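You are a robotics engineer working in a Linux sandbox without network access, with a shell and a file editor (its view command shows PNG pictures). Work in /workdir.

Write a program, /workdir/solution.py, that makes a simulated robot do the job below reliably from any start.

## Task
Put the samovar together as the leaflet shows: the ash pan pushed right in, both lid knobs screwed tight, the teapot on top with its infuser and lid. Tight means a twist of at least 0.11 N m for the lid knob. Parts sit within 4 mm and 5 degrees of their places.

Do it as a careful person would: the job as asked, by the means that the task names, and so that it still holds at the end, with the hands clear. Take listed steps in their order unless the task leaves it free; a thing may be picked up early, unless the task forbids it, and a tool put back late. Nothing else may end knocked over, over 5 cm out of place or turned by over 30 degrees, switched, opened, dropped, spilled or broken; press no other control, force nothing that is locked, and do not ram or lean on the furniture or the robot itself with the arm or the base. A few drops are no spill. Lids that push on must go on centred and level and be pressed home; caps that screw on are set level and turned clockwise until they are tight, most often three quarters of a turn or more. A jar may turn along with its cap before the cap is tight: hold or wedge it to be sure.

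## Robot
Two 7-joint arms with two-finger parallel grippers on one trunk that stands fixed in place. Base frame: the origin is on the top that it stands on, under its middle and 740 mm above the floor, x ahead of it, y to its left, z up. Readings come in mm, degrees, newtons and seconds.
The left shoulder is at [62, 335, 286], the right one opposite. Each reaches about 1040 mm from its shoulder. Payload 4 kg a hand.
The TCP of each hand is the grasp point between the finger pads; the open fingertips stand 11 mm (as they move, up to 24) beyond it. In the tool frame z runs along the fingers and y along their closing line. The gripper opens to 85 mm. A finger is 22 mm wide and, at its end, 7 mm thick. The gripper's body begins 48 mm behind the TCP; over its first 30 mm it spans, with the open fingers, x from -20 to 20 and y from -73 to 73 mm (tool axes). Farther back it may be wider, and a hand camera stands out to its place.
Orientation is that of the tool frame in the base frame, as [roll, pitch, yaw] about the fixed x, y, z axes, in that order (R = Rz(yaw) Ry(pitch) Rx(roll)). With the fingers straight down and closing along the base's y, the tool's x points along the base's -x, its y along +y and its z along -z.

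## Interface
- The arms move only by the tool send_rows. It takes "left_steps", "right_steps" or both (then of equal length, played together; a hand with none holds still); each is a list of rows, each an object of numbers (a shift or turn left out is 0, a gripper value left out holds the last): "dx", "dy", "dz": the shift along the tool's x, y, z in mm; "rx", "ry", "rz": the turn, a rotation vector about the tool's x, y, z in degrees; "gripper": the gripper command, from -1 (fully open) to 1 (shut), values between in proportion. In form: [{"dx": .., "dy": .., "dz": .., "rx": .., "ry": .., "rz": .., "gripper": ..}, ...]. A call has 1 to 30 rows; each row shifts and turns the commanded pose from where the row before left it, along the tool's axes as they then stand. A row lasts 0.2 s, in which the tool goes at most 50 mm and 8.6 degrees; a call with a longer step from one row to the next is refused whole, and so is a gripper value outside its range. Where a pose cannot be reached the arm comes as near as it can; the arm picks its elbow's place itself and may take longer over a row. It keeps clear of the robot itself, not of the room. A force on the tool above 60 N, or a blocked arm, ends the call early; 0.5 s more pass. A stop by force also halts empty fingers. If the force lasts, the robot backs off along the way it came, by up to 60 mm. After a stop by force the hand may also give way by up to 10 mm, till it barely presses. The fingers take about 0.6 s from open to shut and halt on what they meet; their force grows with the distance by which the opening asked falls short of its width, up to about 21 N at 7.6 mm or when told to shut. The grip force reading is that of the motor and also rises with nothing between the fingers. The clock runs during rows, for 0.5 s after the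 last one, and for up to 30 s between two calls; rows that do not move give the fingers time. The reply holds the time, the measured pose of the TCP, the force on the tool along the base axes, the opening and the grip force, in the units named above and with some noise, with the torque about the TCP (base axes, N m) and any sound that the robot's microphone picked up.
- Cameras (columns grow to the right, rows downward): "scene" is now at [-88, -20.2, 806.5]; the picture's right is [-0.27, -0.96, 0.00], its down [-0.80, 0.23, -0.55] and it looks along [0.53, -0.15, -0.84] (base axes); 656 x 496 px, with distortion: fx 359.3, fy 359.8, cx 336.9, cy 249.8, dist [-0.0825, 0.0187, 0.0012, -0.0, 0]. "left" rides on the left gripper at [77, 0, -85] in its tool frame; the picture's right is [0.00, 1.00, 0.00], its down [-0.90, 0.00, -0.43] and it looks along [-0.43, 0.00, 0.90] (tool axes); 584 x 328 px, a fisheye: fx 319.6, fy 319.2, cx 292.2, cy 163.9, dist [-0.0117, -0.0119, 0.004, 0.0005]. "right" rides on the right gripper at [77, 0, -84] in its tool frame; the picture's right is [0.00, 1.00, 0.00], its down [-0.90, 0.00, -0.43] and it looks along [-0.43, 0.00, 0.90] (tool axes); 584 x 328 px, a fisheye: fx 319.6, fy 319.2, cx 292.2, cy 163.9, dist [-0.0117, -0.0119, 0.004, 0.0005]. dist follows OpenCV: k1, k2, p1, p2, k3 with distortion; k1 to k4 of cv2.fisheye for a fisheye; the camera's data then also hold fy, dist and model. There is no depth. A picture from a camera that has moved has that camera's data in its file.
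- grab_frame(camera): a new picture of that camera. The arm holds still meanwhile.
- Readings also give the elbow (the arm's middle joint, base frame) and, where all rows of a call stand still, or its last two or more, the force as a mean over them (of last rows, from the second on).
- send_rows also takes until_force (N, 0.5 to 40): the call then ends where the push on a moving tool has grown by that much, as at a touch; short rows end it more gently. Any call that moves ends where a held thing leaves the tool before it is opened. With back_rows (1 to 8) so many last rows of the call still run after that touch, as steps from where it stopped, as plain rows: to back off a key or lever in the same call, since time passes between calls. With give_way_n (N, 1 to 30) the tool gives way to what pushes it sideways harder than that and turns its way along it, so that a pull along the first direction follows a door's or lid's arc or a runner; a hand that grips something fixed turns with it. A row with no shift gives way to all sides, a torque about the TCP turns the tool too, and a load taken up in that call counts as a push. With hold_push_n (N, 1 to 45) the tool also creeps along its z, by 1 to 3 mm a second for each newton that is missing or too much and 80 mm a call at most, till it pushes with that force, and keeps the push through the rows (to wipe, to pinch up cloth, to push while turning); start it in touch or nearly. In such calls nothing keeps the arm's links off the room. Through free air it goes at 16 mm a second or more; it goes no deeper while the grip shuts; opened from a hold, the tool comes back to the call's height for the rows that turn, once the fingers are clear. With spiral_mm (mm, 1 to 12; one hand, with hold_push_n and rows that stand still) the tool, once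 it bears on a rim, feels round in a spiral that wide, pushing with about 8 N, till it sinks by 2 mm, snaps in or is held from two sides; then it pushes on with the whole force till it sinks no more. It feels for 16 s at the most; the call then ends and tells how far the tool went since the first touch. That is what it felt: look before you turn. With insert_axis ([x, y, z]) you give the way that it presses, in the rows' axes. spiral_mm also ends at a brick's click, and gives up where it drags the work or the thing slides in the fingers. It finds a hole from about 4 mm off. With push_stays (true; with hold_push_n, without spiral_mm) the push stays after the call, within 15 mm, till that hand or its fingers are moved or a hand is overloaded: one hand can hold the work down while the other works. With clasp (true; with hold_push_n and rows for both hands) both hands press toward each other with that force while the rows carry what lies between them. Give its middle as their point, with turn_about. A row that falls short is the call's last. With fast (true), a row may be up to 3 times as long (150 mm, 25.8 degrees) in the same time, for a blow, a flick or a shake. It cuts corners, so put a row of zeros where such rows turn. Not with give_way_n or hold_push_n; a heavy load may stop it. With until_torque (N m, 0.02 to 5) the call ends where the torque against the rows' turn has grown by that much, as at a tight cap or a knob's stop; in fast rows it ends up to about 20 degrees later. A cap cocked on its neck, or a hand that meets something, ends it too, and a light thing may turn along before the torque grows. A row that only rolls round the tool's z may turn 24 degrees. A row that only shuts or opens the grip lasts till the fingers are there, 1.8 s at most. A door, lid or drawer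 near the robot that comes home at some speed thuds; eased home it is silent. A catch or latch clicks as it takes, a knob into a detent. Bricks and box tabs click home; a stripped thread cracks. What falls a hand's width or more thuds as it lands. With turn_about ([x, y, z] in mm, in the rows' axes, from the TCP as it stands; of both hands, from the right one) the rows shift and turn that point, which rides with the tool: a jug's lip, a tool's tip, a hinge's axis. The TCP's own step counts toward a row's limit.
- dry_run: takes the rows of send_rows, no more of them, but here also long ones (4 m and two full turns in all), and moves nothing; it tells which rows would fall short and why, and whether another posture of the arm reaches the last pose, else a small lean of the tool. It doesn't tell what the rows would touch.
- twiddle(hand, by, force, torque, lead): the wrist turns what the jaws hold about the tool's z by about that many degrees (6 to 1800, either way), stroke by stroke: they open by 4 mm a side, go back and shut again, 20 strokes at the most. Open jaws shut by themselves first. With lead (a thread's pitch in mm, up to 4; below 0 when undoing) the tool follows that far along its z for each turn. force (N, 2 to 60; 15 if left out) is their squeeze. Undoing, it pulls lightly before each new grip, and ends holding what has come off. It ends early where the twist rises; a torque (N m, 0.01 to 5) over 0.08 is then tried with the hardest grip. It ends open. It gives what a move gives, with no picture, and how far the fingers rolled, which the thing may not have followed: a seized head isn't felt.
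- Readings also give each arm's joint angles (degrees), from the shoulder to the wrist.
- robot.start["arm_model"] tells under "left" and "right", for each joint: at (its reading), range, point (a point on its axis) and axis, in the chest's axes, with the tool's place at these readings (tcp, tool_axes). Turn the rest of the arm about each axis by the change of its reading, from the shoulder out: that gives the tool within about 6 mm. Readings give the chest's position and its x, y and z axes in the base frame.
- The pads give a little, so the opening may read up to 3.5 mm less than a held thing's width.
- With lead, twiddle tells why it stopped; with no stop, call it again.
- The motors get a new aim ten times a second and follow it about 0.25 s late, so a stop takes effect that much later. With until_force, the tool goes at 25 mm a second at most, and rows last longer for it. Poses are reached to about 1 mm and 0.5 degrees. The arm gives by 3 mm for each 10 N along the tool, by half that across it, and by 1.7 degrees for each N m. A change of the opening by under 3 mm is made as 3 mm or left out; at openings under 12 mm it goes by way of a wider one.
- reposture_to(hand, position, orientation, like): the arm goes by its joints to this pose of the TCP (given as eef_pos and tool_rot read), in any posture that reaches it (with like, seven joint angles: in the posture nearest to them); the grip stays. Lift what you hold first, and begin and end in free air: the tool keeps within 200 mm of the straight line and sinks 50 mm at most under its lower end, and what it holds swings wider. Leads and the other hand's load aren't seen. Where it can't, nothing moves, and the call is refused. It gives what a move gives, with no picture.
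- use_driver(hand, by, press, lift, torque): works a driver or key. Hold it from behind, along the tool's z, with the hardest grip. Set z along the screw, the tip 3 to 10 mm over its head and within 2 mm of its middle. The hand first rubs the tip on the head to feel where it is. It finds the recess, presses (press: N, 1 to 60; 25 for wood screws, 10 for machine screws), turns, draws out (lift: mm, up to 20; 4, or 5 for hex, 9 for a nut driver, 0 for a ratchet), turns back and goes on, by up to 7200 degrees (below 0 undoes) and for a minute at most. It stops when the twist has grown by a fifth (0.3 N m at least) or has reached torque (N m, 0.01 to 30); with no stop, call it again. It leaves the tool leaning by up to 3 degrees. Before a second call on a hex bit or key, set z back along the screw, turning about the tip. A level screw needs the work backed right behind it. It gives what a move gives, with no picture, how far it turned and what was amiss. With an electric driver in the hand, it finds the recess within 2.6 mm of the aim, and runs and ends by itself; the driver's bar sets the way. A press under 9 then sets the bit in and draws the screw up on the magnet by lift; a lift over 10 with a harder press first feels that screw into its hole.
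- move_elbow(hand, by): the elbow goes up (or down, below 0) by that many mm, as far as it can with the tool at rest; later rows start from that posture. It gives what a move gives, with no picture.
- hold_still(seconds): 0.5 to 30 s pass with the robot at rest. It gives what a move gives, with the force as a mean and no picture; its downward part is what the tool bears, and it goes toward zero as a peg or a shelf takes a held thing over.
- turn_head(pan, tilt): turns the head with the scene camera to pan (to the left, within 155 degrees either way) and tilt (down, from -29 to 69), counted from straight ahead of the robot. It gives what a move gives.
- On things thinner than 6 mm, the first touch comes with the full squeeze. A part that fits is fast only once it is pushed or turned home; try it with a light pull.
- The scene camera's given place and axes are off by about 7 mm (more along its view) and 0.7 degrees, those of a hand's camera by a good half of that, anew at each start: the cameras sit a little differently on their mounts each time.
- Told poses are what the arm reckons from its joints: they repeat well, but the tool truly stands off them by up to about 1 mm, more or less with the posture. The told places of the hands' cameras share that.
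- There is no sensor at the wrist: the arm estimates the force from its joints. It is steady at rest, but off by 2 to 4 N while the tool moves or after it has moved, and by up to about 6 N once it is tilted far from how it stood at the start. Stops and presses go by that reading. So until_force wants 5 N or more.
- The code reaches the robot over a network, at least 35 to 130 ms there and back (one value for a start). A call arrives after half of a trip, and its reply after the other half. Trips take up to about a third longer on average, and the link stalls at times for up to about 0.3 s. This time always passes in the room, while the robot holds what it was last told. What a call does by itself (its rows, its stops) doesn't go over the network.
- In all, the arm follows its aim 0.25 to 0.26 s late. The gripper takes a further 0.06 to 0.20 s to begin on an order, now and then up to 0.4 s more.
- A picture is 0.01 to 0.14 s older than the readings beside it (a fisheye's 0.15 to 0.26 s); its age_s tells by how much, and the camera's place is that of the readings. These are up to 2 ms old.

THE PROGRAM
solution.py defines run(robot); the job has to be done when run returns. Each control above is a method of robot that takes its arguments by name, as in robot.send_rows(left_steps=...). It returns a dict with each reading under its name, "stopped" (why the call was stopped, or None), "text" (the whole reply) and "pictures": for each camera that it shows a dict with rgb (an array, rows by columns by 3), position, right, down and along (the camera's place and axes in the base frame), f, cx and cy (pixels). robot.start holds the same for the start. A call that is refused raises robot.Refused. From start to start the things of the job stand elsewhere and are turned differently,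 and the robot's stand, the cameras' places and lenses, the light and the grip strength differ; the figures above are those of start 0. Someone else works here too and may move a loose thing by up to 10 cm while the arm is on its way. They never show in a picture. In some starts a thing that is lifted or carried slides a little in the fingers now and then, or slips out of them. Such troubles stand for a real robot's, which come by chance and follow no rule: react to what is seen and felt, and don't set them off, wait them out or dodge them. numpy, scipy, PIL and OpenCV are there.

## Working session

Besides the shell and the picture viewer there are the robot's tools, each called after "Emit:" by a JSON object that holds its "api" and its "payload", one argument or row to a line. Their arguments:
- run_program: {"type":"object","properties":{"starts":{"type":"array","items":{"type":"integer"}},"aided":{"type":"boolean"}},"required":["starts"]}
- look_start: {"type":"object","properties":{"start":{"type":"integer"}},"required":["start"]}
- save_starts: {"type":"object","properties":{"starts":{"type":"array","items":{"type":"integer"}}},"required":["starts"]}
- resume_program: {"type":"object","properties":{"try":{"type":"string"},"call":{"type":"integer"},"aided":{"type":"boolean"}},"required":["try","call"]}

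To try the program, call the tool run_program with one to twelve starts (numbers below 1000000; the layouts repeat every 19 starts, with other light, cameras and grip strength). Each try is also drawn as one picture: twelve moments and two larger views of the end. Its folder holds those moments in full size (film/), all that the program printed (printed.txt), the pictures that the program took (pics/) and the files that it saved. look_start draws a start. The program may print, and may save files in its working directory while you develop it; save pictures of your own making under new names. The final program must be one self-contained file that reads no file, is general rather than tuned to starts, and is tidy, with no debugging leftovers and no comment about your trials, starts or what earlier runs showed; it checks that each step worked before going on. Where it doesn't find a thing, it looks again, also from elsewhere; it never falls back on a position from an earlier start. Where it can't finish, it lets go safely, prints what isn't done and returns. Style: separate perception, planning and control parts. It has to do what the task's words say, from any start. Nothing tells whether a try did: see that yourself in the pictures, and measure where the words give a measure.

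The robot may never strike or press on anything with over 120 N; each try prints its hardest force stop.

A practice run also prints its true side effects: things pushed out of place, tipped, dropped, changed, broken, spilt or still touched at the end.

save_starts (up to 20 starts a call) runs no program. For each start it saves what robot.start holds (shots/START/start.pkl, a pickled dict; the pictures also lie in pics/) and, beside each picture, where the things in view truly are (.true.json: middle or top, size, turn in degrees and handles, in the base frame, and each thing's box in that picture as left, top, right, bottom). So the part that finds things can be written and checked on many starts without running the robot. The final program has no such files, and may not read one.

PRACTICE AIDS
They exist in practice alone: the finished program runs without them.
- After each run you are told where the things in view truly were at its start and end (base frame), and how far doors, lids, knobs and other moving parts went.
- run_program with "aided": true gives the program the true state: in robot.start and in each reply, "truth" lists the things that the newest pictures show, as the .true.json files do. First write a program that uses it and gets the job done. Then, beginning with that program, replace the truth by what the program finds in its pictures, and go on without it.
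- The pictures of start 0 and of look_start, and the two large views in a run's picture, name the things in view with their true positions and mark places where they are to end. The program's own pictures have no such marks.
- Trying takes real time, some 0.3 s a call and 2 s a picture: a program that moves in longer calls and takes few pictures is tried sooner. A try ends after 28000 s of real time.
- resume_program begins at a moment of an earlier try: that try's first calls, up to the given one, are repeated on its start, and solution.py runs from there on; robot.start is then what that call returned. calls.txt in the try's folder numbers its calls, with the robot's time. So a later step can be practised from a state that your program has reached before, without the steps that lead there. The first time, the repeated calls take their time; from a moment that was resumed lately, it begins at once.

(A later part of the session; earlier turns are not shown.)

```bash
cd /workdir && cat src/a_base.py src/b_shape.py src/c_parts.py
```

```text
"""Assembles the samovar as its leaflet shows.

Lengths are in mm, angles in degrees and poses are 4 x 4 matrices in the base frame.
The file has five parts: geometry, models, perception, planning and control; the job comes last.
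"""
import copy
import itertools
from dataclasses import dataclass, field

import cv2
import numpy as np
from scipy import ndimage
from scipy.sparse.csgraph import dijkstra
from scipy.spatial.distance import cdist
from scipy.spatial.transform import Rotation

# ======================================================================================
# Geometry
# ======================================================================================

X, Y, Z = np.eye(3)
HANDS = ("left", "right")


class Trouble(Exception):
    """A step did not go as planned."""


def unit(v):
    v = np.asarray(v, float)
    return v / (np.linalg.norm(v, axis=-1, keepdims=True) + 1e-12)


def wrap(angle, period=360.0):
    return (angle + period / 2) % period - period / 2


def rotation(axis, angle):
    return Rotation.from_rotvec(unit(axis) * angle, degrees=True).as_matrix()


def rotvec(R):
    return Rotation.from_matrix(R).as_rotvec(degrees=True)


def pose(p=(0, 0, 0), R=None):
    T = np.eye(4)
    T[:3, 3] = p
    if R is not None:
        T[:3, :3] = R
    return T


def shift(x=0.0, y=0.0, z=0.0):
    return pose((x, y, z))


def turn(axis, angle):
    return pose(R=rotation(axis, angle))


def inverse(T):
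    return pose(-T[:3, :3].T @ T[:3, 3], T[:3, :3].T)


def apply(T, points):
    return np.asarray(points, float) @ T[:3, :3].T + T[:3, 3]


def moved(T, v):
    """T shifted by v in the base frame."""
    return pose(T[:3, 3] + v, T[:3, :3])


def heading(v):
    return float(np.degrees(np.arctan2(v[1], v[0])))


def angle_between(a, b):
    return float(np.degrees(np.arccos(np.clip(unit(a) @ unit(b), -1, 1))))


def gap(A, B):
    """Distance and angle between two poses."""
    return np.linalg.norm(A[:3, 3] - B[:3, 3]), np.linalg.norm(rotvec(A[:3, :3].T @ B[:3, :3]))


def between(A, B, s):
    R = A[:3, :3] @ Rotation.from_rotvec(s * rotvec(A[:3, :3].T @ B[:3, :3]), degrees=True).as_matrix()
    return pose(A[:3, 3] + s * (B[:3, 3] - A[:3, 3]), R)


def frame(p, z, x):
    """The pose at p with that z axis and its x axis as near to x as can be."""
    z = unit(z)
    x = unit(x - z * (z @ x))
    return pose(p, np.column_stack([x, np.cross(z, x), z]))


def swing(a, b):
    """The least rotation that takes direction a to direction b."""
    return rotation(np.cross(a, b), angle_between(a, b))
from a_base import *  # DEV

# ======================================================================================
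# Models
# ======================================================================================

TABLE, COPPER, BRASS, WOOD, TEAL, BLACK, BROWN, IRON, STEEL, CREAM, HOLLOW, ANY = range(12)


class Shape:
    """Turned and boxy pieces that rays can be cast at and whose edges can be listed."""

    def __init__(self):
        self.cones, self.discs, self.rings, self.boxes, self.lines = [], [], [], [], []

    def lathe(self, profile, origin=(0, 0, 0), axis=Z):
        """Adds a turned piece. Each profile point (r, h, material) gives the material up to the next one."""
        line = [*origin, *unit(axis)]
        for (r0, h0, material), (r1, h1, _) in zip(profile, profile[1:]):
            if abs(h1 - h0) < 1e-6:
                self.discs.append([*line, h0, min(r0, r1), max(r0, r1), material])
            else:
                self.cones.append([*line, h0, h1, r0, r1, material])
        self.rings += [[*line, h, r] for r, h in dict.fromkeys(point[:2] for point in profile) if r > 0]
        return self

    def tube(self, points, radii, material):
        for a, b, r0, r1 in zip(points, points[1:], radii, radii[1:]):
            d = np.subtract(b, a)
            n = np.linalg.norm(d)
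            self.lathe([(0, 0, material), (r0, 0, material), (r1, n, material), (0, n, material)], a, d)
        return self

    def box(self, low, high, material, T=np.eye(4)):
        T, half = T @ pose(np.add(low, high) / 2), np.abs(np.subtract(high, low)) / 2
        self.boxes.append([*T[:3, 3], *T[:3, :3].ravel(), *half, material])
        corners = list(itertools.product((-1, 1), repeat=3))
        self.lines += [apply(T, half * [a, b]) for a, b in itertools.combinations(corners, 2) if np.dot(a, b) == 1]
        return self

    def done(self):
        self.cones, self.discs = np.reshape(self.cones, (-1, 11)), np.reshape(self.discs, (-1, 10))
        self.rings, self.boxes = np.reshape(self.rings, (-1, 8)), np.reshape(self.boxes, (-1, 16))
        self.lines = np.reshape(self.lines, (-1, 2, 3))
        self.hull = np.vstack([self.ring_points(8.0)[0], self.lines.reshape(-1, 3)])
        self.centre = (self.hull.min(0) + self.hull.max(0)) / 2
        self.radius = np.linalg.norm(self.hull - self.centre, axis=1).max()
        skin = np.vstack([self.hull, self.edges(self.centre + 1.0, 8.0)[0]])
        self.skin = skin[np.unique(np.round(skin / 9.0), axis=0, return_index=True)[1]]
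        return self

    def lumps(self):
        """Sets of points whose convex hulls together make up the shape."""
        a = np.linspace(0, 2 * np.pi, 24, endpoint=False)[:, None]
        for cone in self.cones[self.cones[:, 7] > self.cones[:, 6]]:
            axes = frame(cone[:3], cone[3:6], np.array([0.13, 0.98, 0.17]))
            yield apply(axes, np.vstack([r * (np.cos(a) * X + np.sin(a) * Y) + h * Z for h, r in cone[6:10].reshape(2, 2).T]))
        for lines in self.lines.reshape(-1, 12, 2, 3):
            yield np.linspace(lines[:, 0], lines[:, 1], 5).reshape(-1, 3)

    def distance(self, points):
        """How far the points lie outside; hollows count as solid."""
        d = np.full(len(points), np.inf)
        cones = self.cones[self.cones[:, 7] > self.cones[:, 6]]
        if len(cones):
            o, a, h0, h1, r0, r1 = cones[:, :3], cones[:, 3:6], *cones[:, 6:10].T
            h = points @ a.T - np.sum(o * a, 1)
            r = np.sqrt(np.abs(np.sum(points ** 2, 1)[:, None] - 2 * points @ o.T + np.sum(o * o, 1) - h ** 2))
            h, r, dh, dr = h - h0, r - r0, h1 - h0, r1 - r0
            t = np.clip((r * dr + h * dh) / (dr ** 2 + dh ** 2), 0, 1)
            side, end = np.hypot(r - t * dr, h - t * dh), np.maximum(-h, h - dh)
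            d = np.where(r < dr * np.clip(h / dh, 0, 1), np.maximum(end, -side), side).min(1)
        for box in self.boxes:
            out = np.abs((points - box[:3]) @ box[3:12].reshape(3, 3)) - box[12:15]
            d = np.minimum(d, np.linalg.norm(np.maximum(out, 0), axis=1) + np.minimum(out.max(1), 0))
        return d

    def ring_points(self, spacing):
        counts = np.maximum(8, 2 * np.pi * self.rings[:, 7] / spacing).astype(int)
        ring = np.repeat(self.rings, counts, axis=0)
        a = 2 * np.pi * fractions(counts)[:, None]
        u = unit(np.cross(ring[:, 3:6], [0.13, 0.98, 0.17]))
        v = np.cross(ring[:, 3:6], u)
        centres = ring[:, :3] + ring[:, 3:6] * ring[:, 6:7]
        return centres + ring[:, 7:] * (np.cos(a) * u + np.sin(a) * v), np.cos(a) * v - np.sin(a) * u

    def edges(self, eye, spacing):
        """Points and directions of all that may show as an edge from the eye."""
        o, a, h0, h1, r0, r1 = self.cones[:, :3], self.cones[:, 3:6], *self.cones[:, 6:10].T
        h = np.sum((eye - o) * a, 1)
        out = eye - o - a * h[:, None]
        cos = (r0 + (r1 - r0) * (h - h0) / (h1 - h0)) / (np.linalg.norm(out, axis=1) + 1e-9)
        lines, seen = [self.lines], np.abs(cos) < 1
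        for side in (1, -1):
            w = unit(out) * cos[:, None] + side * np.cross(a, unit(out)) * np.sqrt(np.maximum(0, 1 - cos ** 2))[:, None]
            ends = [o + a * height[:, None] + w * r[:, None] for height, r in ((h0, r0), (h1, r1))]
            lines.append(np.stack(ends, 1)[seen])
        return [np.vstack(both) for both in zip(self.ring_points(spacing), along_lines(np.vstack(lines), spacing))]

    def cast(self, eye, rays):
        """Distance, material and normal of the first surface that each ray meets."""
        depth, material, normal = np.full(len(rays), np.inf), np.full(len(rays), ANY), np.zeros((len(rays), 3))
        ahead = self.centre - eye
        near = np.flatnonzero(ahead @ ahead - np.maximum(0, rays @ ahead) ** 2 < (self.radius + 1) ** 2)
        with np.errstate(divide="ignore", invalid="ignore"):
            for pieces, meet in ((self.cones, self.meet_cones), (self.discs, self.meet_discs),
                                 (self.boxes, self.meet_boxes)):
                if len(pieces) and len(near):
                    t, index, n = meet(eye, rays[near])
                    first = t < depth[near]
                    at = near[first]
                    depth[at], material[at], normal[at] = t[first], pieces[index[first], -1], n[first]
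        return depth, material, normal * -np.sign(np.sum(normal * rays, 1))[:, None]

    def meet_cones(self, eye, rays):
        o, a, h0, h1, r0, r1 = eye - self.cones[:, :3], self.cones[:, 3:6], *self.cones[:, 6:10].T
        slope, h, rate = (r1 - r0) / (h1 - h0), np.sum(o * a, 1), rays @ a.T
        r = r0 + slope * (h - h0)
        A, B = 1 - rate ** 2 * (1 + slope ** 2), rays @ o.T - rate * (h + r * slope)
        root = np.sqrt(B ** 2 - A * (np.sum(o * o, 1) - h ** 2 - r ** 2))
        both = np.stack([(-B - root) / A, (-B + root) / A])
        height = h + both * rate
        t, index = first_hit(np.where((both > 0) & ((height - h0) * (height - h1) <= 0), both, np.inf).min(0))
        hit, a = o[index] + rays * t[:, None], a[index]
        return t, index, unit(unit(hit - a * np.sum(hit * a, 1)[:, None]) - a * slope[index, None])

    def meet_discs(self, eye, rays):
        o, a, h0, r0, r1 = eye - self.discs[:, :3], self.discs[:, 3:6], *self.discs[:, 6:9].T
        t = (h0 - np.sum(o * a, 1)) / (rays @ a.T)
        square = np.sum(o * o, 1) + 2 * t * (rays @ o.T) + t ** 2 - h0 ** 2
        t, index = first_hit(np.where((t > 0) & (square >= r0 ** 2) & (square <= r1 ** 2), t, np.inf))
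        return t, index, a[index]

    def meet_boxes(self, eye, rays):
        R, half = self.boxes[:, 3:12].reshape(-1, 3, 3), self.boxes[:, 12:15]
        o = np.einsum("bi,bij->bj", eye - self.boxes[:, :3], R)
        d = (rays @ R.transpose(1, 0, 2).reshape(3, -1)).reshape(len(rays), -1, 3) + 1e-12
        enter, leave = (-np.sign(d) * half - o) / d, (np.sign(d) * half - o) / d
        t = enter.max(2)
        t, index = first_hit(np.where((t > 0) & (t < leave.min(2)), t, np.inf))
        return t, index, R[index, :, enter[np.arange(len(rays)), index].argmax(1)]


def fractions(counts):
    """For runs of these lengths, how far along its run each element lies."""
    return (np.arange(counts.sum()) - np.repeat(np.cumsum(counts) - counts, counts) + 0.5) / np.repeat(counts, counts)


def along_lines(lines, spacing):
    """Evenly spaced points on lines that are given by their ends, and the lines' directions there."""
    counts = np.round(np.linalg.norm(lines[:, 1] - lines[:, 0], axis=1) / spacing).astype(int)
    line = np.repeat(lines, counts, axis=0)
    way = line[:, 1] - line[:, 0]
    return line[:, 0] + way * fractions(counts)[:, None], unit(way)


def first_hit(t):
    return t.min(1), t.argmin(1)
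from b_shape import *  # DEV


def boiler_shape():
    s = Shape()
    s.box((-70, -70, 10.4), (-23.1, 70, 45.8), BRASS).box((23.1, -70, 10.4), (70, 70, 45.8), BRASS)
    s.box((-70, -70, 10.4), (70, 70, 14.4), BRASS).box((-70, -70, 38.8), (70, 70, 45.8), BRASS)
    s.box((-23.1, -69.8, 14.4), (23.1, 69, 38.8), HOLLOW).box((-70, 69, 10.4), (70, 70, 45.8), BRASS)
    for x in (-58, -46, -34.2, 34.2, 46, 58):
        s.lathe([(4.8, 0, BLACK), (0, 0, BLACK)], (x, -70.1, 25.8), Y)
    for x, y in itertools.product((-54, 54), repeat=2):
        s.lathe([(8, 0, BLACK), (8, 10.4, BLACK)], (x, y, 0))
    s.lathe([(50.3, 45.8, COPPER), (66, 54.3, COPPER), (72.5, 72.6, COPPER), (72.7, 139, COPPER), (71.2, 160.1, COPPER),
             (68, 160.1, IRON), (68, 70, IRON), (56.1, 54.6, STEEL), (22.3, 54.6, IRON), (22.3, 180, STEEL),
             (20.1, 180, HOLLOW), (20.1, 60, HOLLOW), (0, 60, HOLLOW)])
    s.tube([(-69, 0, 72.2), (-120, 0, 72.2)], [6.9, 6.9], BRASS)
    s.lathe([(0, 59.8, BRASS), (10.8, 59.8, BRASS), (10.8, 86, BRASS), (5.9, 86, HOLLOW), (5.9, 79.7, HOLLOW),
             (0, 79.7, HOLLOW)], (-120, 0, 0))
    return s.tube([(-126, 0, 72.2), (-146.5, 0, 71.7), (-150.3, 0, 66.4), (-152.1, 0, 50.3)], [4.9] * 4, BRASS)


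def pan_shape():
    s = Shape().box((-22, 0, 0.3), (22, 57.2, 2.3), BLACK).box((-19.5, 57.2, 1.6), (19.5, 62.7, 19.1), BLACK)
    for low, high in ((-22, 0), (-19.7, 57.2)), ((19.7, 0), (22, 57.2)), ((-22, 54.5), (22, 57.2)), ((-22, 0), (22, 3)):
        s.box((*low, 0.3), (*high, 20.8), BLACK)
    return s.box((-29, -2, 0), (29, 0, 27.8), BRASS).box((-6.8, -41.7, 8.4), (6.8, -2, 21.7), BROWN)


def handle_shape():
    s = Shape().lathe([(0, 0, BRASS), (4.1, 0, BRASS), (4.8, 1.9, BRASS), (4.8, 19.8, BRASS), (8, 19.8, BRASS),
                       (8, 22.8, BRASS), (4, 22.8, BRASS), (4, 25.9, BRASS)])
    return s.box((-3.6, -14.7, 25.9), (3.6, 14.7, 46.2), BROWN)


def lid_shape():
    s = Shape().lathe([(64.6, 0, COPPER), (64.6, 5.9, COPPER), (72.2, 5.9, COPPER), (72.2, 8.8, COPPER),
                       (27.7, 15.4, COPPER), (27.7, 29.8, COPPER), (24.1, 29.8, COPPER), (24.1, 14.3, COPPER),
                       (62.6, 5.9, COPPER), (62.6, 0, COPPER), (64.6, 0, COPPER)])
    for x in (-STUD, STUD):
        s.lathe([(7, 8, BRASS), (7, 19.9, BRASS), (2.7, 19.9, BRASS), (2.7, 31.5, BRASS), (0, 31.5, BRASS)], (x, 0, 0))
    return s


def teapot_shape():
    s = Shape().lathe([(0, 0, TEAL), (24.1, 0, TEAL), (24.1, 5.4, TEAL), (32.5, 5.4, TEAL), (36.8, 14, TEAL),
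                       (41, 22.7, CREAM), (41, 32.3, TEAL), (39.7, 40, TEAL), (36.4, 47.5, TEAL), (29.5, 55.6, TEAL),
                       (25.8, 59.3, TEAL), (25.8, 71.3, CREAM), (22, 71.3, ANY), (22, 10, ANY), (0, 10, ANY)])
    s.tube([(-39, 0, 25), (-55.5, 0, 31.5), (-61, 0, 54), (-70.5, 0, 61)], [5] * 4, TEAL)
    return s.tube([(27, 0, 48.3), (55, 0, 51.8), (64.3, 0, 47.4), (67.5, 0, 35), (61.5, 0, 22.6), (35, 0, 20.2)], [4] * 6, BLACK)


def leaflet_shape():
    """The leaflet and its strut, with a margin."""
    s = Shape().box((-222, 0, -8), (222, 309, 10), CREAM, LEAFLET_FACE)
    return s.box((-222, 0, -10), (222, 272, 8), CREAM, shift(y=96.5) @ turn(X, 102))


STUD = 55.0
LEAFLET_FACE = shift(y=-96.5) @ turn(X, 62)
BLOCK = np.array([80, 22, 15.2])
TABLE_DEPTH = 860.0
SHAPES = dict(
    boiler=boiler_shape(), pan=pan_shape(), handle=handle_shape(), lid=lid_shape(), teapot=teapot_shape(),
    leaflet=leaflet_shape(),
    insert=Shape().lathe([(0, 0, IRON), (16.5, 0, IRON), (18.1, 2.8, IRON), (18.1, 90, IRON), (22.5, 90, IRON),
                          (22.5, 100.4, IRON), (21.2, 102, IRON), (15, 102, HOLLOW), (15, 5, HOLLOW), (0, 5, HOLLOW)]),
    knob=Shape().lathe([(0, 8, HOLLOW), (3.5, 8, HOLLOW), (3.5, 0, BRASS), (8.4, 0, BRASS), (8.4, 11.4, BLACK),
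                        (10.8, 14.6, BLACK), (10.8, 28.4, BLACK), (8.1, 32.8, BLACK), (0, 32.8, BLACK)]),
    ring=Shape().lathe([(24.5, 0, BRASS), (28.8, 0, BRASS), (28.8, 31.9, BRASS), (25.1, 31.9, BRASS), (24.5, 0, BRASS)]),
    infuser=Shape().lathe([(0, 0, STEEL), (17.4, 0, STEEL), (21, 5.8, STEEL), (21, 39, STEEL), (25.8, 39, STEEL),
                           (25.8, 50.5, STEEL), (19.1, 50.5, IRON), (19.1, 4, STEEL), (0, 4, STEEL)]),
    potlid=Shape().lathe([(0, 0, TEAL), (18, 0, TEAL), (18, 6, TEAL), (26, 6, TEAL), (26, 7.6, TEAL),
                          (17.2, 12, TEAL), (7.4, 13.8, BLACK), (7.4, 27.2, BLACK), (5, 30.3, BLACK), (0, 30.3, BLACK)]),
    block=Shape().box(BLOCK * (-1, -1, 0), BLOCK, WOOD).lathe(
        [(9.8, 15.2, WOOD), (9.8, 30, WOOD), (5.6, 30, BROWN), (5.6, 17, BROWN), (0, 17, BROWN)], (-56, 0, 0)),
    mast=Shape().tube([(0, 0, 0), (0, 0, 42)], [52, 52], ANY).box((-130, -27, 42), (92, 27, 102), ANY)
    .tube([(-15, 0, 100), (-160, 0, 720)], [30, 30], ANY),
    head=Shape().tube([(-110, 0, 700), (-110, 0, 900)], [90, 90], ANY),
    wall=Shape().box((-1500, 0, 0), (1500, 400, 1500), ANY),
)
for each in SHAPES.values():
    each.done()

# How often a part looks the same in one turn about its own axis.
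ROUND = 24
REPEATS = dict(boiler=1, pan=1, handle=2, insert=ROUND, lid=2, knob=ROUND, ring=ROUND, teapot=1, infuser=ROUND,
               potlid=ROUND, block=1, leaflet=1)

# The materials that give a thing away.
SIGNS = dict(boiler=[COPPER, BRASS, HOLLOW, IRON], lid=[COPPER], block=[WOOD], teapot=[TEAL], potlid=[TEAL], ring=[BRASS],
             pan=[BLACK, BROWN], insert=[IRON, HOLLOW], infuser=[IRON], knob=[BLACK, BRASS], handle=[BROWN, BRASS])

# The turns by which a thing is easily mistaken.
FLIPS = dict(boiler=(0, 90, 180, 270), teapot=(0, 180), block=(0, 180))

# The ways that a part can rest on the table, as turns about its x and y axes; the first is upright.
RESTS = dict(
    pan=[(0, 0), (180, 0), (0, 90), (0, -90)], handle=[(0, 0), (0, 84)], insert=[(0, 0), (0, 87), (0, 180)],
    lid=[(0, 0), (180, 0)], knob=[(0, 0), (0, 90), (0, 180)], ring=[(0, 0), (0, 90)],
    teapot=[(0, 0), (105, 0), (-105, 0), (180, 0)], infuser=[(0, 0), (0, 82), (0, 180)], potlid=[(0, 0), (0, 133)],
    boiler=[(0, 0)], block=[(0, 0)], leaflet=[(0, 0)],
)


def resting(kind, rest, x=0.0, y=0.0, yaw=0.0, floor=0.0):
    """The pose of a part that rests in that way with its middle over (x, y)."""
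    R = rotation(Z, yaw) @ rotation(Y, rest[1]) @ rotation(X, rest[0])
    middle = R @ SHAPES[kind].centre
    return pose((x - middle[0], y - middle[1], floor - (SHAPES[kind].hull @ R[2]).min()), R)


def alike(kind, T):
    """All poses in which the part looks and works as it does at T."""
    return np.array([T @ turn(Z, 360 * i / REPEATS[kind]) for i in range(REPEATS[kind])])


def nearest_alike(kind, T, near):
    """Of the poses in which the part looks and works as it does at T, the one that is turned most like near."""
    if REPEATS[kind] == ROUND:
        return pose(T[:3, 3], swing(near[:3, 2], T[:3, 2]) @ near[:3, :3])
    return min(alike(kind, T), key=lambda each: gap(each, near)[1])


def finger_tip(opening):
    """How far the fingertips stand beyond the TCP."""
    return np.sqrt(57.0 ** 2 - (opening / 2 - 6.2) ** 2) - 33.0


# The straight edges of a pad that its hand's camera sees, from the middle of its inner face's tip.
PAD_LINES = np.array([[(-11, 0.12, -35), (-11, 0.12, -7)], [(-5, 0, 0.13), (5, 0, 0.13)],
                      [(9.5, 1, -0.85), (9.5, 6, -0.85)], [(11, 1.8, -35), (11, 1.8, -6)],
                      [(11, 6.75, -35), (11, 6.75, -6)], [(11, 1.5, -37.22), (11, 6.5, -37.22)]])


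def fingers_shape(opening):
    """What a hand's camera sees of its own gripper, in the tool's frame."""
    s, y, tip = Shape(), opening / 2, finger_tip(opening)
    for side in (1, -1):
        s.box((-11, side * y, tip - 37.5), (11, side * (y + 7), tip), BLACK)
        s.box((-9, side * (y + 7), tip - 52), (9, side * (y + 14), tip - 6), BLACK)
        s.box((-19.5, side * (y - 1), tip - 56), (19.5, side * (y + 13), tip - 38), BLACK)
        coupler = shift(0, side * (y + 17), tip - 48) @ turn(X, side * (36 - opening / 3))
        s.box((-14, -11, -45), (14, 11, 6), BLACK, coupler)
        knuckle = shift(0, side * (y + 6), tip - 45) @ turn(X, -side * np.degrees(np.arcsin((y - 6.2) / 57)))
        s.box((-20, -8, -57), (20, 8, 0), BLACK, knuckle)
    return s.done()


@dataclass(eq=False)
class Grip:
    T: np.ndarray  # the tool in the part's frame
    width: float
    lean: float  # of the tool from the part's axis
    spread: float  # the opening with which the hand comes and goes
    cost: float
    blind: bool = False  # the fingers hide the part from the hand's camera


def grips_at(point, width, holds, headings=(0,), leans=range(-165, 181, 15)):
    """Grips across a point. Each hold says how far from the pads' tips and middles the point lies."""
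    found = []
    for yaw, lean, (rank, (depth, aside)) in itertools.product(headings, leans, enumerate(holds)):
        side = np.sign(np.sin(np.radians(2 * lean)).round(6))
        if side or not aside:
            T = pose(point, rotation(Z, yaw)) @ turn(Y, 180 + lean) @ shift(aside * side, 0, depth - finger_tip(width))
            cost = 6 * rank + abs(lean) * (0.5 if lean > 0 else 0.8)
            found += [Grip(T, width, lean, width + 14, cost), Grip(T, width, lean, width + 7, cost + 20)]
    return found


def grips_by_the_ends(length):
    """Grips for a short round part that lies too close to something to be taken by its sides."""
    T = shift(z=length / 2) @ turn(X, 90) @ turn(Y, 90)
    return [Grip(T @ shift(z=depth - finger_tip(length)), length, 90, length + 10, 110) for depth in (6, 3)]


def pan_grips():
    """Next to the pan's front plate, the fingers can't slip far when they push."""
    near, far = (grips_at((0, y, 15), 14, [(8, 0), (5, 0)], (90, -90)) for y in (-19, -29))
    for grip in near + far:
        grip.blind = grip.T[1, 0] < -0.3
        grip.cost += 10 * grip.blind + 30 * (grip in far)
    return near + far


CHIMNEY = grips_at((0, 0, 172), 44.6, [(10, 0)], (0, 180, 45, 135, 225, 315), (0, 20, -20))[::2]
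GRIPS = dict(
    pan=pan_grips(),
    handle=grips_at((0, 0, 37), 29.3, [(8, 0), (5, 0)], leans=range(-75, 76, 15)),
    insert=grips_at((0, 0, 96), 45, [(5.5, 0), (3, 0)]),
    lid=grips_at((0, 0, 23.5), 55.3, [(5.5, 0), (3, 0), (3, 4)], range(0, 180, 15), range(-60, 61, 15)),
    knob=grips_at((0, 0, 22), 21.4, [(6, 0), (6, -5), (3, -4)]) + grips_by_the_ends(32.8),
    ring=grips_at((0, 0, 19), 57.6, [(10, 0), (6, 0)]),
    teapot=grips_at((0, 0, 66.5), 51.6, [(5, 0), (3, 0)], range(0, 360, 15), range(-60, 61, 15)),
    infuser=grips_at((0, 0, 45), 51.6, [(5, 0), (3, 0)]),
    potlid=grips_at((0, 0, 22), 14.8, [(6, 0), (3.5, 0), (3, 4)]),
)


@dataclass
class Seat:
    """Where a part belongs, in the frame of the boiler, and how it goes in."""
    name: str
    on: str
    place: tuple
    depth: float
    way: tuple = (0, 0, -1)
    slack: float = 2.5  # how far short of its place it may bear


SEATS = [
    Seat("pan", "boiler", (0, -70, 15.7), 63, (0, 1, 0)),
    Seat("handle", "boiler", (-120, 0, 66.4), 20),
    Seat("insert", "boiler", (0, 0, 90.2), 90),
    Seat("lid", "boiler", (0, 0, 154.3), 22),
    Seat("knob 1", "lid", (-STUD, 0, 174.2), 12, slack=10.5),
    Seat("knob 2", "lid", (STUD, 0, 174.2), 12, slack=10.5),
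    Seat("ring", "lid", (0, 0, 184.1), 7),
    Seat("teapot", "ring", (0, 0, 210.3), 5.7),
    Seat("infuser", "teapot", (0, 0, 242.9), 39),
    Seat("potlid", "infuser", (0, 0, 287.9), 5.5),
]


PLACES = {"boiler": np.eye(4), **{seat.name: pose(seat.place) for seat in SEATS}}


def kind_of(name):
    return name.split()[0]
```

```bash
cd /workdir && cat src/d_body.py src/e_camera.py
```

```text
from c_parts import *  # DEV


def spin_matrices(axis, angles):
    K = np.cross(np.eye(3), axis)
    a = np.radians(angles)[:, None, None]
    return np.eye(3) + np.sin(a) * K + (1 - np.cos(a)) * (K @ K)


def hand_balls(opening):
    """Balls (x, y, z, radius) that cover the gripper and its camera, in the tool's frame."""
    y, tip, knuckle = opening / 2, finger_tip(opening), 60 + opening / 12
    half = [(x, y + dy, tip - 0.5, 0.5) for x in (-10.5, 0, 10.5) for dy in (0.5, 6.5)]
    half += [(x, y + dy, tip - dz, 3.5) for x in (-7.5, 0, 7.5) for dy in (3.5, 9.5) for dz in (9, 17, 25, 33)]
    half += [(x, y + 11, tip - 42, 9) for x in (-7, 7)] + [(x, y + 21, tip - 52, 12) for x in (-8, 8)]
    half += [(x, knuckle - 13, tip - 86, 16) for x in (-7, 7)] + [(0, (y + knuckle) / 2 + 4, tip - 69, 17)]
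    half += [(0, 18, -70, 24), (0, 44, -92, 24), (45, 25, -165, 36)]
    middle = [(0, 0, -100, 42), (0, 0, -125, 42), (0, 0, -150, 46), (78, 0, -99, 28), (50, 0, -122, 28)]
    return np.vstack([half, np.multiply(half, (1, -1, 1, 1)), middle])


class Arm:
    """Kinematics of one arm; joint angles come as arrays of shape (n, 7)."""

    # Balls that cover the links: between which joints, how far along, and the radius.
    LINKS = np.array([(0, 1, -0.6, 55), (0, 1, 0, 52), (0, 1, 0.5, 52), (1, 3, 0, 62), (1, 3, 0.15, 56), (1, 3, 0.3, 54),
                      (1, 3, 0.45, 54), (1, 3, 0.6, 54), (1, 3, 0.75, 56), (1, 3, 0.88, 60), (3, 5, 0, 66),
                      (3, 5, 0.2, 56), (3, 5, 0.4, 50), (3, 5, 0.6, 48), (3, 5, 0.8, 52), (5, 6, 0, 56),
                      (5, 6, 0.35, 52), (5, 6, 0.7, 46), (5, 6, 1, 46), (5, 6, 1.3, 44)])

    def __init__(self, model, chest):
        points, axes = np.array(model["point"], float), unit(model["axis"])
        tool = pose(model["tcp"], Rotation.from_matrix(np.array(model["tool_axes"]).T).as_matrix())
        for i, angle in enumerate(model["at"]):
            back = pose(points[i]) @ turn(axes[i], -angle) @ pose(-points[i])
            points[i + 1:], axes[i + 1:] = apply(back, points[i + 1:]), axes[i + 1:] @ back[:3, :3].T
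            tool = back @ tool
        self.points, self.axes, self.tool = apply(chest, points), axes @ chest[:3, :3].T, chest @ tool
        self.signs = np.sign(self.axes[:, 1] + self.axes[:, 2])
        self.clockwise = np.sign(self.axes[6] @ self.tool[:3, 2])  # the sense of the last joint
        self.low, self.high = np.array(model["range"], float).T
        self.low[5] = 5.0
        self.shoulder = self.points[1]
        self.upper, self.fore = self.points[3, 2] - self.points[1, 2], self.points[5, 2] - self.points[3, 2]
        self.hand = self.tool[2, 3] - self.points[5, 2]

    def forward(self, q):
        """Joint points, joint axes and the tool's pose."""
        q = np.atleast_2d(q)
        R, p = np.tile(np.eye(3), (len(q), 1, 1)), np.tile(self.points[0], (len(q), 1))
        points, axes = np.empty((len(q), 7, 3)), np.empty((len(q), 7, 3))
        links = np.diff(np.vstack([self.points, self.tool[:3, 3]]), axis=0)
        for i in range(7):
            points[:, i], axes[:, i] = p, R @ self.axes[i]
            R = R @ spin_matrices(self.axes[i], q[:, i])
            p = p + R @ links[i]
        T = np.tile(np.eye(4), (len(q), 1, 1))
        T[:, :3, :3], T[:, :3, 3] = R @ self.tool[:3, :3], p
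        return points, axes, T

    def tool_pose(self, q):
        return self.forward(q)[2][0]

    def link_balls(self, q):
        """The middles of the links' balls, and the tool's pose."""
        points, _, T = self.forward(q)
        a, b, s = self.LINKS[:, 0].astype(int), self.LINKS[:, 1].astype(int), self.LINKS[:, 2:3]
        return points[:, a] * (1 - s) + points[:, b] * s, T

    def balls(self, q, opening):
        """All balls of the arm in one posture."""
        links, T = self.link_balls(q)
        hand = hand_balls(opening)
        return np.vstack([np.c_[links[0], self.LINKS[:, 3]], np.c_[apply(T[0], hand[:, :3]), hand[:, 3]]])

    def slack(self, q):
        """How far the joints are from their ends."""
        return np.minimum(q - self.low, self.high - q).min(axis=-1)

    def reaches(self, T):
        span = np.linalg.norm(T[..., :3, 3] - self.hand * T[..., :3, 2] - self.shoulder, axis=-1)
        return (span > 260) & (span < self.upper + self.fore - 8)

    def refine(self, q, T, rounds=5):
        """The postures nearest to q that put the tool at T, and which of them do."""
        q = np.array(q, float, ndmin=2)
        for i in range(rounds + 1):
            points, axes, now = self.forward(q)
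            D = T[..., :3, :3] @ now[:, :3, :3].transpose(0, 2, 1)
            twist = 0.5 * np.stack([D[:, 2, 1] - D[:, 1, 2], D[:, 0, 2] - D[:, 2, 0], D[:, 1, 0] - D[:, 0, 1]], 1)
            error = np.hstack([T[..., :3, 3] - now[:, :3, 3], 300 * twist])
            done = np.linalg.norm(error, axis=1) < 0.3
            if i == rounds or done.all():
                return q, done
            J = np.concatenate([np.cross(axes, now[:, None, :3, 3] - points), 300 * axes], axis=2)
            step = J @ np.linalg.solve(J.transpose(0, 2, 1) @ J + 20 * np.eye(6), error[..., None])
            q += np.clip(np.degrees(step[..., 0]), -15, 15)

    def postures(self, T):
        """Rough postures that put the tool at T with the elbow in a row of places."""
        if not self.reaches(T):
            return np.empty((0, 7))
        reach = T[:3, 3] - self.hand * T[:3, 2] - self.shoulder
        span = np.linalg.norm(reach)
        along = reach / span
        up = unit(Z - along * along[2] + 1e-6 * X)
        foot = (span ** 2 + self.upper ** 2 - self.fore ** 2) / (2 * span)
        a = np.radians(np.arange(-90, 91, 10))[:, None]
        elbow = foot * along + np.sqrt(self.upper ** 2 - foot ** 2) * (np.cos(a) * up + np.sin(a) * np.cross(along, up))
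        side, elbow = np.repeat([1, -1], len(elbow)), np.tile(elbow, (2, 1))
        q1 = np.degrees(np.arctan2(side * elbow[:, 1], side * elbow[:, 0]))
        q2 = side * np.degrees(np.arccos(np.clip(elbow[:, 2] / self.upper, -1, 1)))
        R = spin_matrices(Z, q1) @ spin_matrices(Y, q2)
        fore = np.einsum("nji,nj->ni", R, unit(reach - elbow))
        q3, q4 = np.degrees(np.arctan2(fore[:, 1], fore[:, 0])), np.degrees(np.arccos(fore[:, 2]))
        R = R @ spin_matrices(Z, q3) @ spin_matrices(Y, q4)
        W = R.transpose(0, 2, 1) @ T[:3, :3] @ self.tool[:3, :3].T
        q5, q7 = np.degrees(np.arctan2(W[:, 1, 2], W[:, 0, 2])), np.degrees(np.arctan2(W[:, 2, 1], -W[:, 2, 0]))
        q = np.column_stack([q1, q2, q3, q4, q5, np.degrees(np.arccos(np.clip(W[:, 2, 2], -1, 1))), q7]) * self.signs
        return q[self.slack(q) > 3]


@dataclass
class World:
    """What is known to stand where."""
    things: dict = field(default_factory=lambda: {"mast": np.eye(4), "head": np.eye(4)})
    table: tuple = None  # its pose and its half sizes
    fitted: list = field(default_factory=list)

    def changed(self, **poses):
        """A copy with some things elsewhere, or without those given as None."""
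        things = {name: T for name, T in {**self.things, **poses}.items() if T is not None}
        return World(things, self.table, self.fitted)

    def middle(self, name):
        return apply(self.things[name], SHAPES[kind_of(name)].centre)

    def goal(self, seat):
        """Where a part is to sit, given where the part that carries it does."""
        boiler = self.things["boiler"]
        carrier = nearest_alike(seat.on, self.things[seat.on], boiler @ PLACES[seat.on])
        return pose([*apply(carrier @ inverse(PLACES[seat.on]), seat.place)[:2], seat.place[2]], boiler[:3, :3])

    def inside_table(self, points):
        T, half = self.table
        return (half - np.abs(apply(inverse(T), points)[..., :2])).min(-1)

    def floor(self, points):
        """The height of what a loose part would rest on at these points."""
        if "block" not in self.things:
            return np.zeros(points.shape[:-1])
        return BLOCK[2] * (np.abs(apply(inverse(self.things["block"]), points)[..., :2]) < BLOCK[:2]).all(-1)

    def has_place(self, name, T):
        """Whether a thing at that pose would stand on the table and clear of the others."""
        shape = SHAPES[kind_of(name)]
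        points = apply(T, np.vstack([shape.skin, shape.centre]))
        return self.inside_table(points[-1]) > -10 and self.changed(**{name: None}).room(points[None], 0.0)[0] > -6

    def room(self, centres, radii, enough=40.0):
        """The least gap between each set of balls and the table or the things on it."""
        points, radii = centres.reshape(-1, 3), np.broadcast_to(radii, centres.shape[:-1]).ravel()
        d = np.minimum(points[:, 2] - radii, enough)
        for name, T in self.things.items():
            shape = SHAPES[kind_of(name)]
            near = np.flatnonzero(np.sum((points - self.middle(name)) ** 2, 1) < (shape.radius + radii + enough) ** 2)
            if len(near):
                d[near] = np.minimum(d[near], shape.distance((points[near] - T[:3, 3]) @ T[:3, :3]) - radii[near])
        return d.reshape(centres.shape[:-1]).min(-1)
from d_body import *  # DEV

# ======================================================================================
# Perception
# ======================================================================================


FAR = 1e5


class Picture:
    """One picture with its camera. Pixels are (column, row)."""

    def __init__(self, camera, data, mount=np.eye(4)):
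        axes = Rotation.from_matrix(np.column_stack([data["right"], data["down"], data["along"]])).as_matrix()
        self.camera, self.told = camera, pose(data["position"], axes)
        self.T = self.told @ mount
        self.focal, self.middle = np.array([data["f"], data.get("fy", data["f"])]), np.array([data["cx"], data["cy"]])
        self.fisheye, self.dist = data.get("model") == "fisheye", np.array(data.get("dist", np.zeros(5)), float)
        self.rgb = np.asarray(data["rgb"], np.float32) / 255
        self.range = np.zeros(self.rgb.shape[:2], np.float32)  # how far each pixel sees before the robot is in the way
        self.range[3:-3, 3:-3] = FAR
        self.white = self.tints = self.light = None
        self.tool = self.opening = None  # of the hand that carries the camera

    @property
    def eye(self):
        return self.T[:3, 3]

    @property
    def open(self):
        return self.range == FAR

    def distort(self, xy):
        k, r2 = self.dist, np.sum(xy ** 2, -1, keepdims=True)
        if self.fisheye:
            return xy * (1 + r2 * (k[0] + r2 * (k[1] + r2 * (k[2] + r2 * k[3]))))
        r2, cross = np.minimum(r2, 2.5), 2 * xy[..., :1] * xy[..., 1:]
        return xy * (1 + r2 * (k[0] + r2 * (k[1] + r2 * k[4]))) + k[2:4] * cross + k[3:1:-1] * (r2 + 2 * xy ** 2)

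    def project(self, points):
        p = (points - self.eye) @ self.T[:3, :3]
        if self.fisheye:
            xy = unit(p[..., :2]) * np.minimum(np.arctan2(np.hypot(p[..., :1], p[..., 1:2]), p[..., 2:]), 1.6)
        else:
            xy = np.clip(p[..., :2] / np.maximum(p[..., 2:], 1.0), -5, 5)
        return self.distort(xy) * self.focal + self.middle

    def rays(self, pixels):
        xy = seen = (pixels - self.middle) / self.focal
        for _ in range(8):
            xy = xy + seen - self.distort(xy)
        r = np.linalg.norm(xy, axis=-1, keepdims=True)
        p = np.concatenate([unit(xy) * np.sin(r), np.cos(r)] if self.fisheye else [xy, np.ones_like(r)], -1)
        return unit(p) @ self.T[:3, :3].T

    def on_level(self, pixels, z=0.0):
        rays = self.rays(pixels)
        return self.eye + rays * (z - self.eye[2]) / np.minimum(rays[..., 2:], -0.02)

    def pixel_size(self, point):
        return np.linalg.norm(point - self.eye) / self.focal[0]

    def silhouette(self, lumps, grow=0):
        """A mask of what these convex sets of points cover."""
        mask = np.zeros(self.range.shape, np.uint8)
        for points in lumps:
            points = points[(points - self.eye) @ self.T[:3, 2] > 5]
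            if len(points):
                cv2.fillConvexPoly(mask, cv2.convexHull(self.project(points).round().astype(np.int32)), 1)
        return cv2.dilate(mask, np.ones((2 * grow + 1,) * 2, np.uint8)) > 0

    def outline_of(self, shape, T, grow=0):
        return self.silhouette((apply(T, points) for points in shape.lumps()), grow)

    def hide_balls(self, balls):
        a = np.linspace(0, 2 * np.pi, 12, endpoint=False)[:, None]
        circle = np.cos(a) * X + np.sin(a) * Y
        for ball in balls:
            way = ball[:3] - self.eye
            covered = self.silhouette([apply(frame(ball[:3], way, self.T[:3, 0]), (ball[3] + 8) * circle)])
            self.range[covered] = np.minimum(self.range[covered], np.linalg.norm(way) - ball[3])

    def hide_fingers(self):
        self.range[self.outline_of(fingers_shape(self.opening), self.tool, 3)] = 0

    def shows_at(self, pixels, depth):
        return sample(self.range, pixels, cv2.INTER_NEAREST) > depth

    def shows(self, points):
        return self.shows_at(self.project(points), np.linalg.norm(points - self.eye, axis=-1))

    def unmasked(self):
        twin = copy.copy(self)
        twin.range = np.full_like(self.range, FAR)
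        return twin

    def balance(self, world, white=None):
        """Takes the table's colour as white, or the one given if little of the table shows."""
        pixels = np.mgrid[0:self.rgb.shape[1]:5, 0:self.rgb.shape[0]:5].reshape(2, -1).T.astype(float)
        points, smooth = self.on_level(pixels), cv2.GaussianBlur(self.rgb, (0, 0), 0.7)
        bare = (world.inside_table(points) > 20) & self.shows(points)
        bare[bare] = cast_all(world.things, self.eye, self.rays(pixels[bare]))[1] == TABLE
        if bare.sum() > 150 or white is None:
            white = table_white(sample(smooth, pixels[bare] if bare.sum() > 150 else pixels))
        self.white, self.tints = white, tints(smooth, white).astype(np.float32)
        self.light = cv2.GaussianBlur((self.rgb * 0.75 / white.mean()).astype(np.float32) ** 2.2, (0, 0), 0.6)


def in_sight(things):
    return [(name, T) for name, T in things.items() if name not in ("head", "wall")]


def cast_all(things, eye, rays):
    """Distance, material, normal and owner of the first surface that each ray meets."""
    depth, material = eye[2] / np.maximum(-rays[:, 2], 1e-3), np.full(len(rays), TABLE)
    normal, owner = np.tile(Z, (len(rays), 1)), np.full(len(rays), "", object)
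    for name, T in in_sight(things):
        d, m, n = SHAPES[kind_of(name)].cast(apply(inverse(T), eye), rays @ T[:3, :3])
        first = d < depth
        depth[first], material[first], normal[first], owner[first] = d[first], m[first], n[first] @ T[:3, :3].T, name
    return depth, material, normal, owner


def sample(image, pixels, how=cv2.INTER_LINEAR):
    """The image's values at pixels of any array shape; zero outside."""
    flat = pixels.reshape(-1, 2).astype(np.float32)
    padded = np.vstack([flat, np.zeros((1000 - len(flat) % 1000, 2), np.float32)]).reshape(-1, 1000, 2)
    return cv2.remap(image, padded, None, how).reshape(-1, *image.shape[2:])[:len(flat)].reshape(pixels.shape[:-1] + image.shape[2:])


def tints(rgb, white):
    """Redness, yellowness and brightness as logarithms, all zero for the table."""
    log = np.log(rgb / white + 0.03)
    return np.stack([log[..., 0] - log[..., 1], log[..., 1] - log[..., 2], np.log(np.mean(rgb / white, -1) + 0.03)], -1)


# Each material's tints lie along a line: its end in the shade, its end in the light, and the spread about it.
TINTS = np.array([
    [(0.01, 0.02, -0.45), (0.00, 0.00, 0.10), (0.025, 0.03, 0.22)],
    [(0.64, 0.56, -0.90), (0.17, 0.18, 0.00), (0.07, 0.08, 0.40)],
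    [(0.32, 1.15, -1.50), (0.08, 0.27, 0.00), (0.07, 0.15, 0.42)],
    [(0.25, 0.37, -0.95), (0.17, 0.24, 0.00), (0.04, 0.05, 0.22)],
    [(-0.9, -0.1, -0.90), (-0.2, -0.04, -0.3), (0.10, 0.07, 0.32)],
    [(0.12, 0.12, -2.60), (0.03, 0.01, -1.10), (0.08, 0.08, 0.25)],
    [(0.30, 0.18, -2.00), (0.18, 0.09, -0.75), (0.06, 0.08, 0.25)],
    [(0.06, 0.07, -1.75), (0.01, 0.02, -0.70), (0.045, 0.05, 0.22)],
    [(0.02, 0.02, -0.75), (0.00, 0.00, 0.25), (0.045, 0.05, 0.30)],
    [(0.03, 0.04, -0.60), (0.00, 0.00, 0.20), (0.06, 0.06, 0.28)],
    [(0.17, 0.12, -3.20), (0.08, 0.08, -1.80), (0.14, 0.15, 0.32)],
    [(0.00, 0.00, -2.00), (0.00, 0.00, 0.00), (9.00, 9.00, 9.00)],
], np.float32)

# How plainly an edge between two materials shows.
CONTRAST = np.clip(0.3 + cdist(*[TINTS[:, :2].mean(1) * (1.5, 1.5, 0.7)] * 2), 0, 1)


def misfit(tint, material):
    shade, light, spread = np.moveaxis(TINTS[material], -2, 0)
    off, line = (tint - shade) / spread, (light - shade) / spread
    along, length = np.einsum("...i,...i", off, line), np.sum(line ** 2, -1)
    nearest = np.clip(along / length, 0, 1)
    return np.einsum("...i,...i", off, off) - nearest * (2 * along - nearest * length)


def suits(tint, material):
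    """From 0 to 1, how well tints suit a material."""
    return 1 / (1 + (misfit(tint, material) / 10) ** 2)


def likelihood(tint, material):
    shade, light, spread = TINTS[material]
    volume = 2 * np.pi * np.prod(spread) * (2.5 + np.linalg.norm((light - shade) / spread))
    return np.maximum(-misfit(tint, material) / 2 - np.log(volume), -5)


def table_white(rgb):
    """The table's colour among these samples: the commonest of the pale, bright ones."""
    t = tints(rgb, np.ones(3))
    rgb = rgb[np.abs(t[:, :2]).max(1) < max(0.25, np.percentile(np.abs(t[:, :2]).max(1), 5))]
    white = np.median(rgb[rgb.mean(1) >= np.percentile(rgb.mean(1), 50)], 0)
    t = tints(rgb, white)
    return np.median(rgb[(np.abs(t[:, :2]).max(1) < 0.08) & (np.abs(t[:, 2]) < 0.3)], 0)


def find_table(pictures):
    """The rectangle that holds most of what looks like the table: its pose, with x lengthwise, and half sizes."""
    cell, reach = 8.0, 1400
    grid = np.mgrid[-reach:reach:cell, -reach:reach:cell, 0:1].transpose(1, 2, 3, 0)[:, :, 0]
    ahead = (np.abs(grid[..., 0] - 250) < 250) & (np.abs(grid[..., 1]) < 300)
    votes, counts = np.zeros((2, *grid.shape[:2]), np.float32)
    for picture in pictures:
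        seen, rgb = picture.shows(grid), sample(cv2.blur(picture.rgb, (3, 3)), picture.project(grid))
        if (seen & ahead).sum() > 300:
            t = tints(rgb, table_white(rgb[seen & ahead]))
            votes += seen * np.where((np.abs(t[..., :2]).max(-1) < 0.07) & (t[..., 2] > -0.5), 1, -1)
            counts += seen
    patches = ndimage.label(ndimage.binary_opening(votes > 0))[0]
    votes[(votes > 0) & ~np.isin(patches, patches[ahead & (patches > 0)])] = 0
    votes, best = votes / np.maximum(counts, 1) - 0.02, (-np.inf,)
    for yaw in np.arange(-45, 45, 1.0):
        turned = sample(votes, (grid @ rotation(Z, yaw).T)[..., 1::-1] / cell + reach / cell)
        total, low, high = cv2.integral(turned), np.full(2, len(votes) // 2 - 15), np.full(2, len(votes) // 2 + 15)
        for axis in (0, 1) * 3:
            sums = np.take(total, high[1 - axis], 1 - axis) - np.take(total, low[1 - axis], 1 - axis)
            high[axis] = np.argmax(sums - np.minimum.accumulate(sums))
            low[axis] = np.argmin(sums[:high[axis] + 1])
        best = max(best, (sums[high[1]] - sums[low[1]], yaw, *low, *high))
    low, high = (np.reshape(best[2:], (2, 2)) - 0.5) * cell - reach
    T, half = turn(Z, best[1]) @ shift(*(low + high) / 2), (high - low) / 2
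    return (T, half) if half[0] > half[1] else (T @ turn(Z, 90), half[::-1])


def wall_behind(table, leaflet):
    """The wall runs along the table's long edge at the leaflet's back."""
    T, half = table
    if T[:3, 1] @ leaflet[:3, 1] < 0:
        T = T @ turn(Z, 180)
    return T @ shift(y=min(half[1], TABLE_DEPTH - half[1]) + 10)
```

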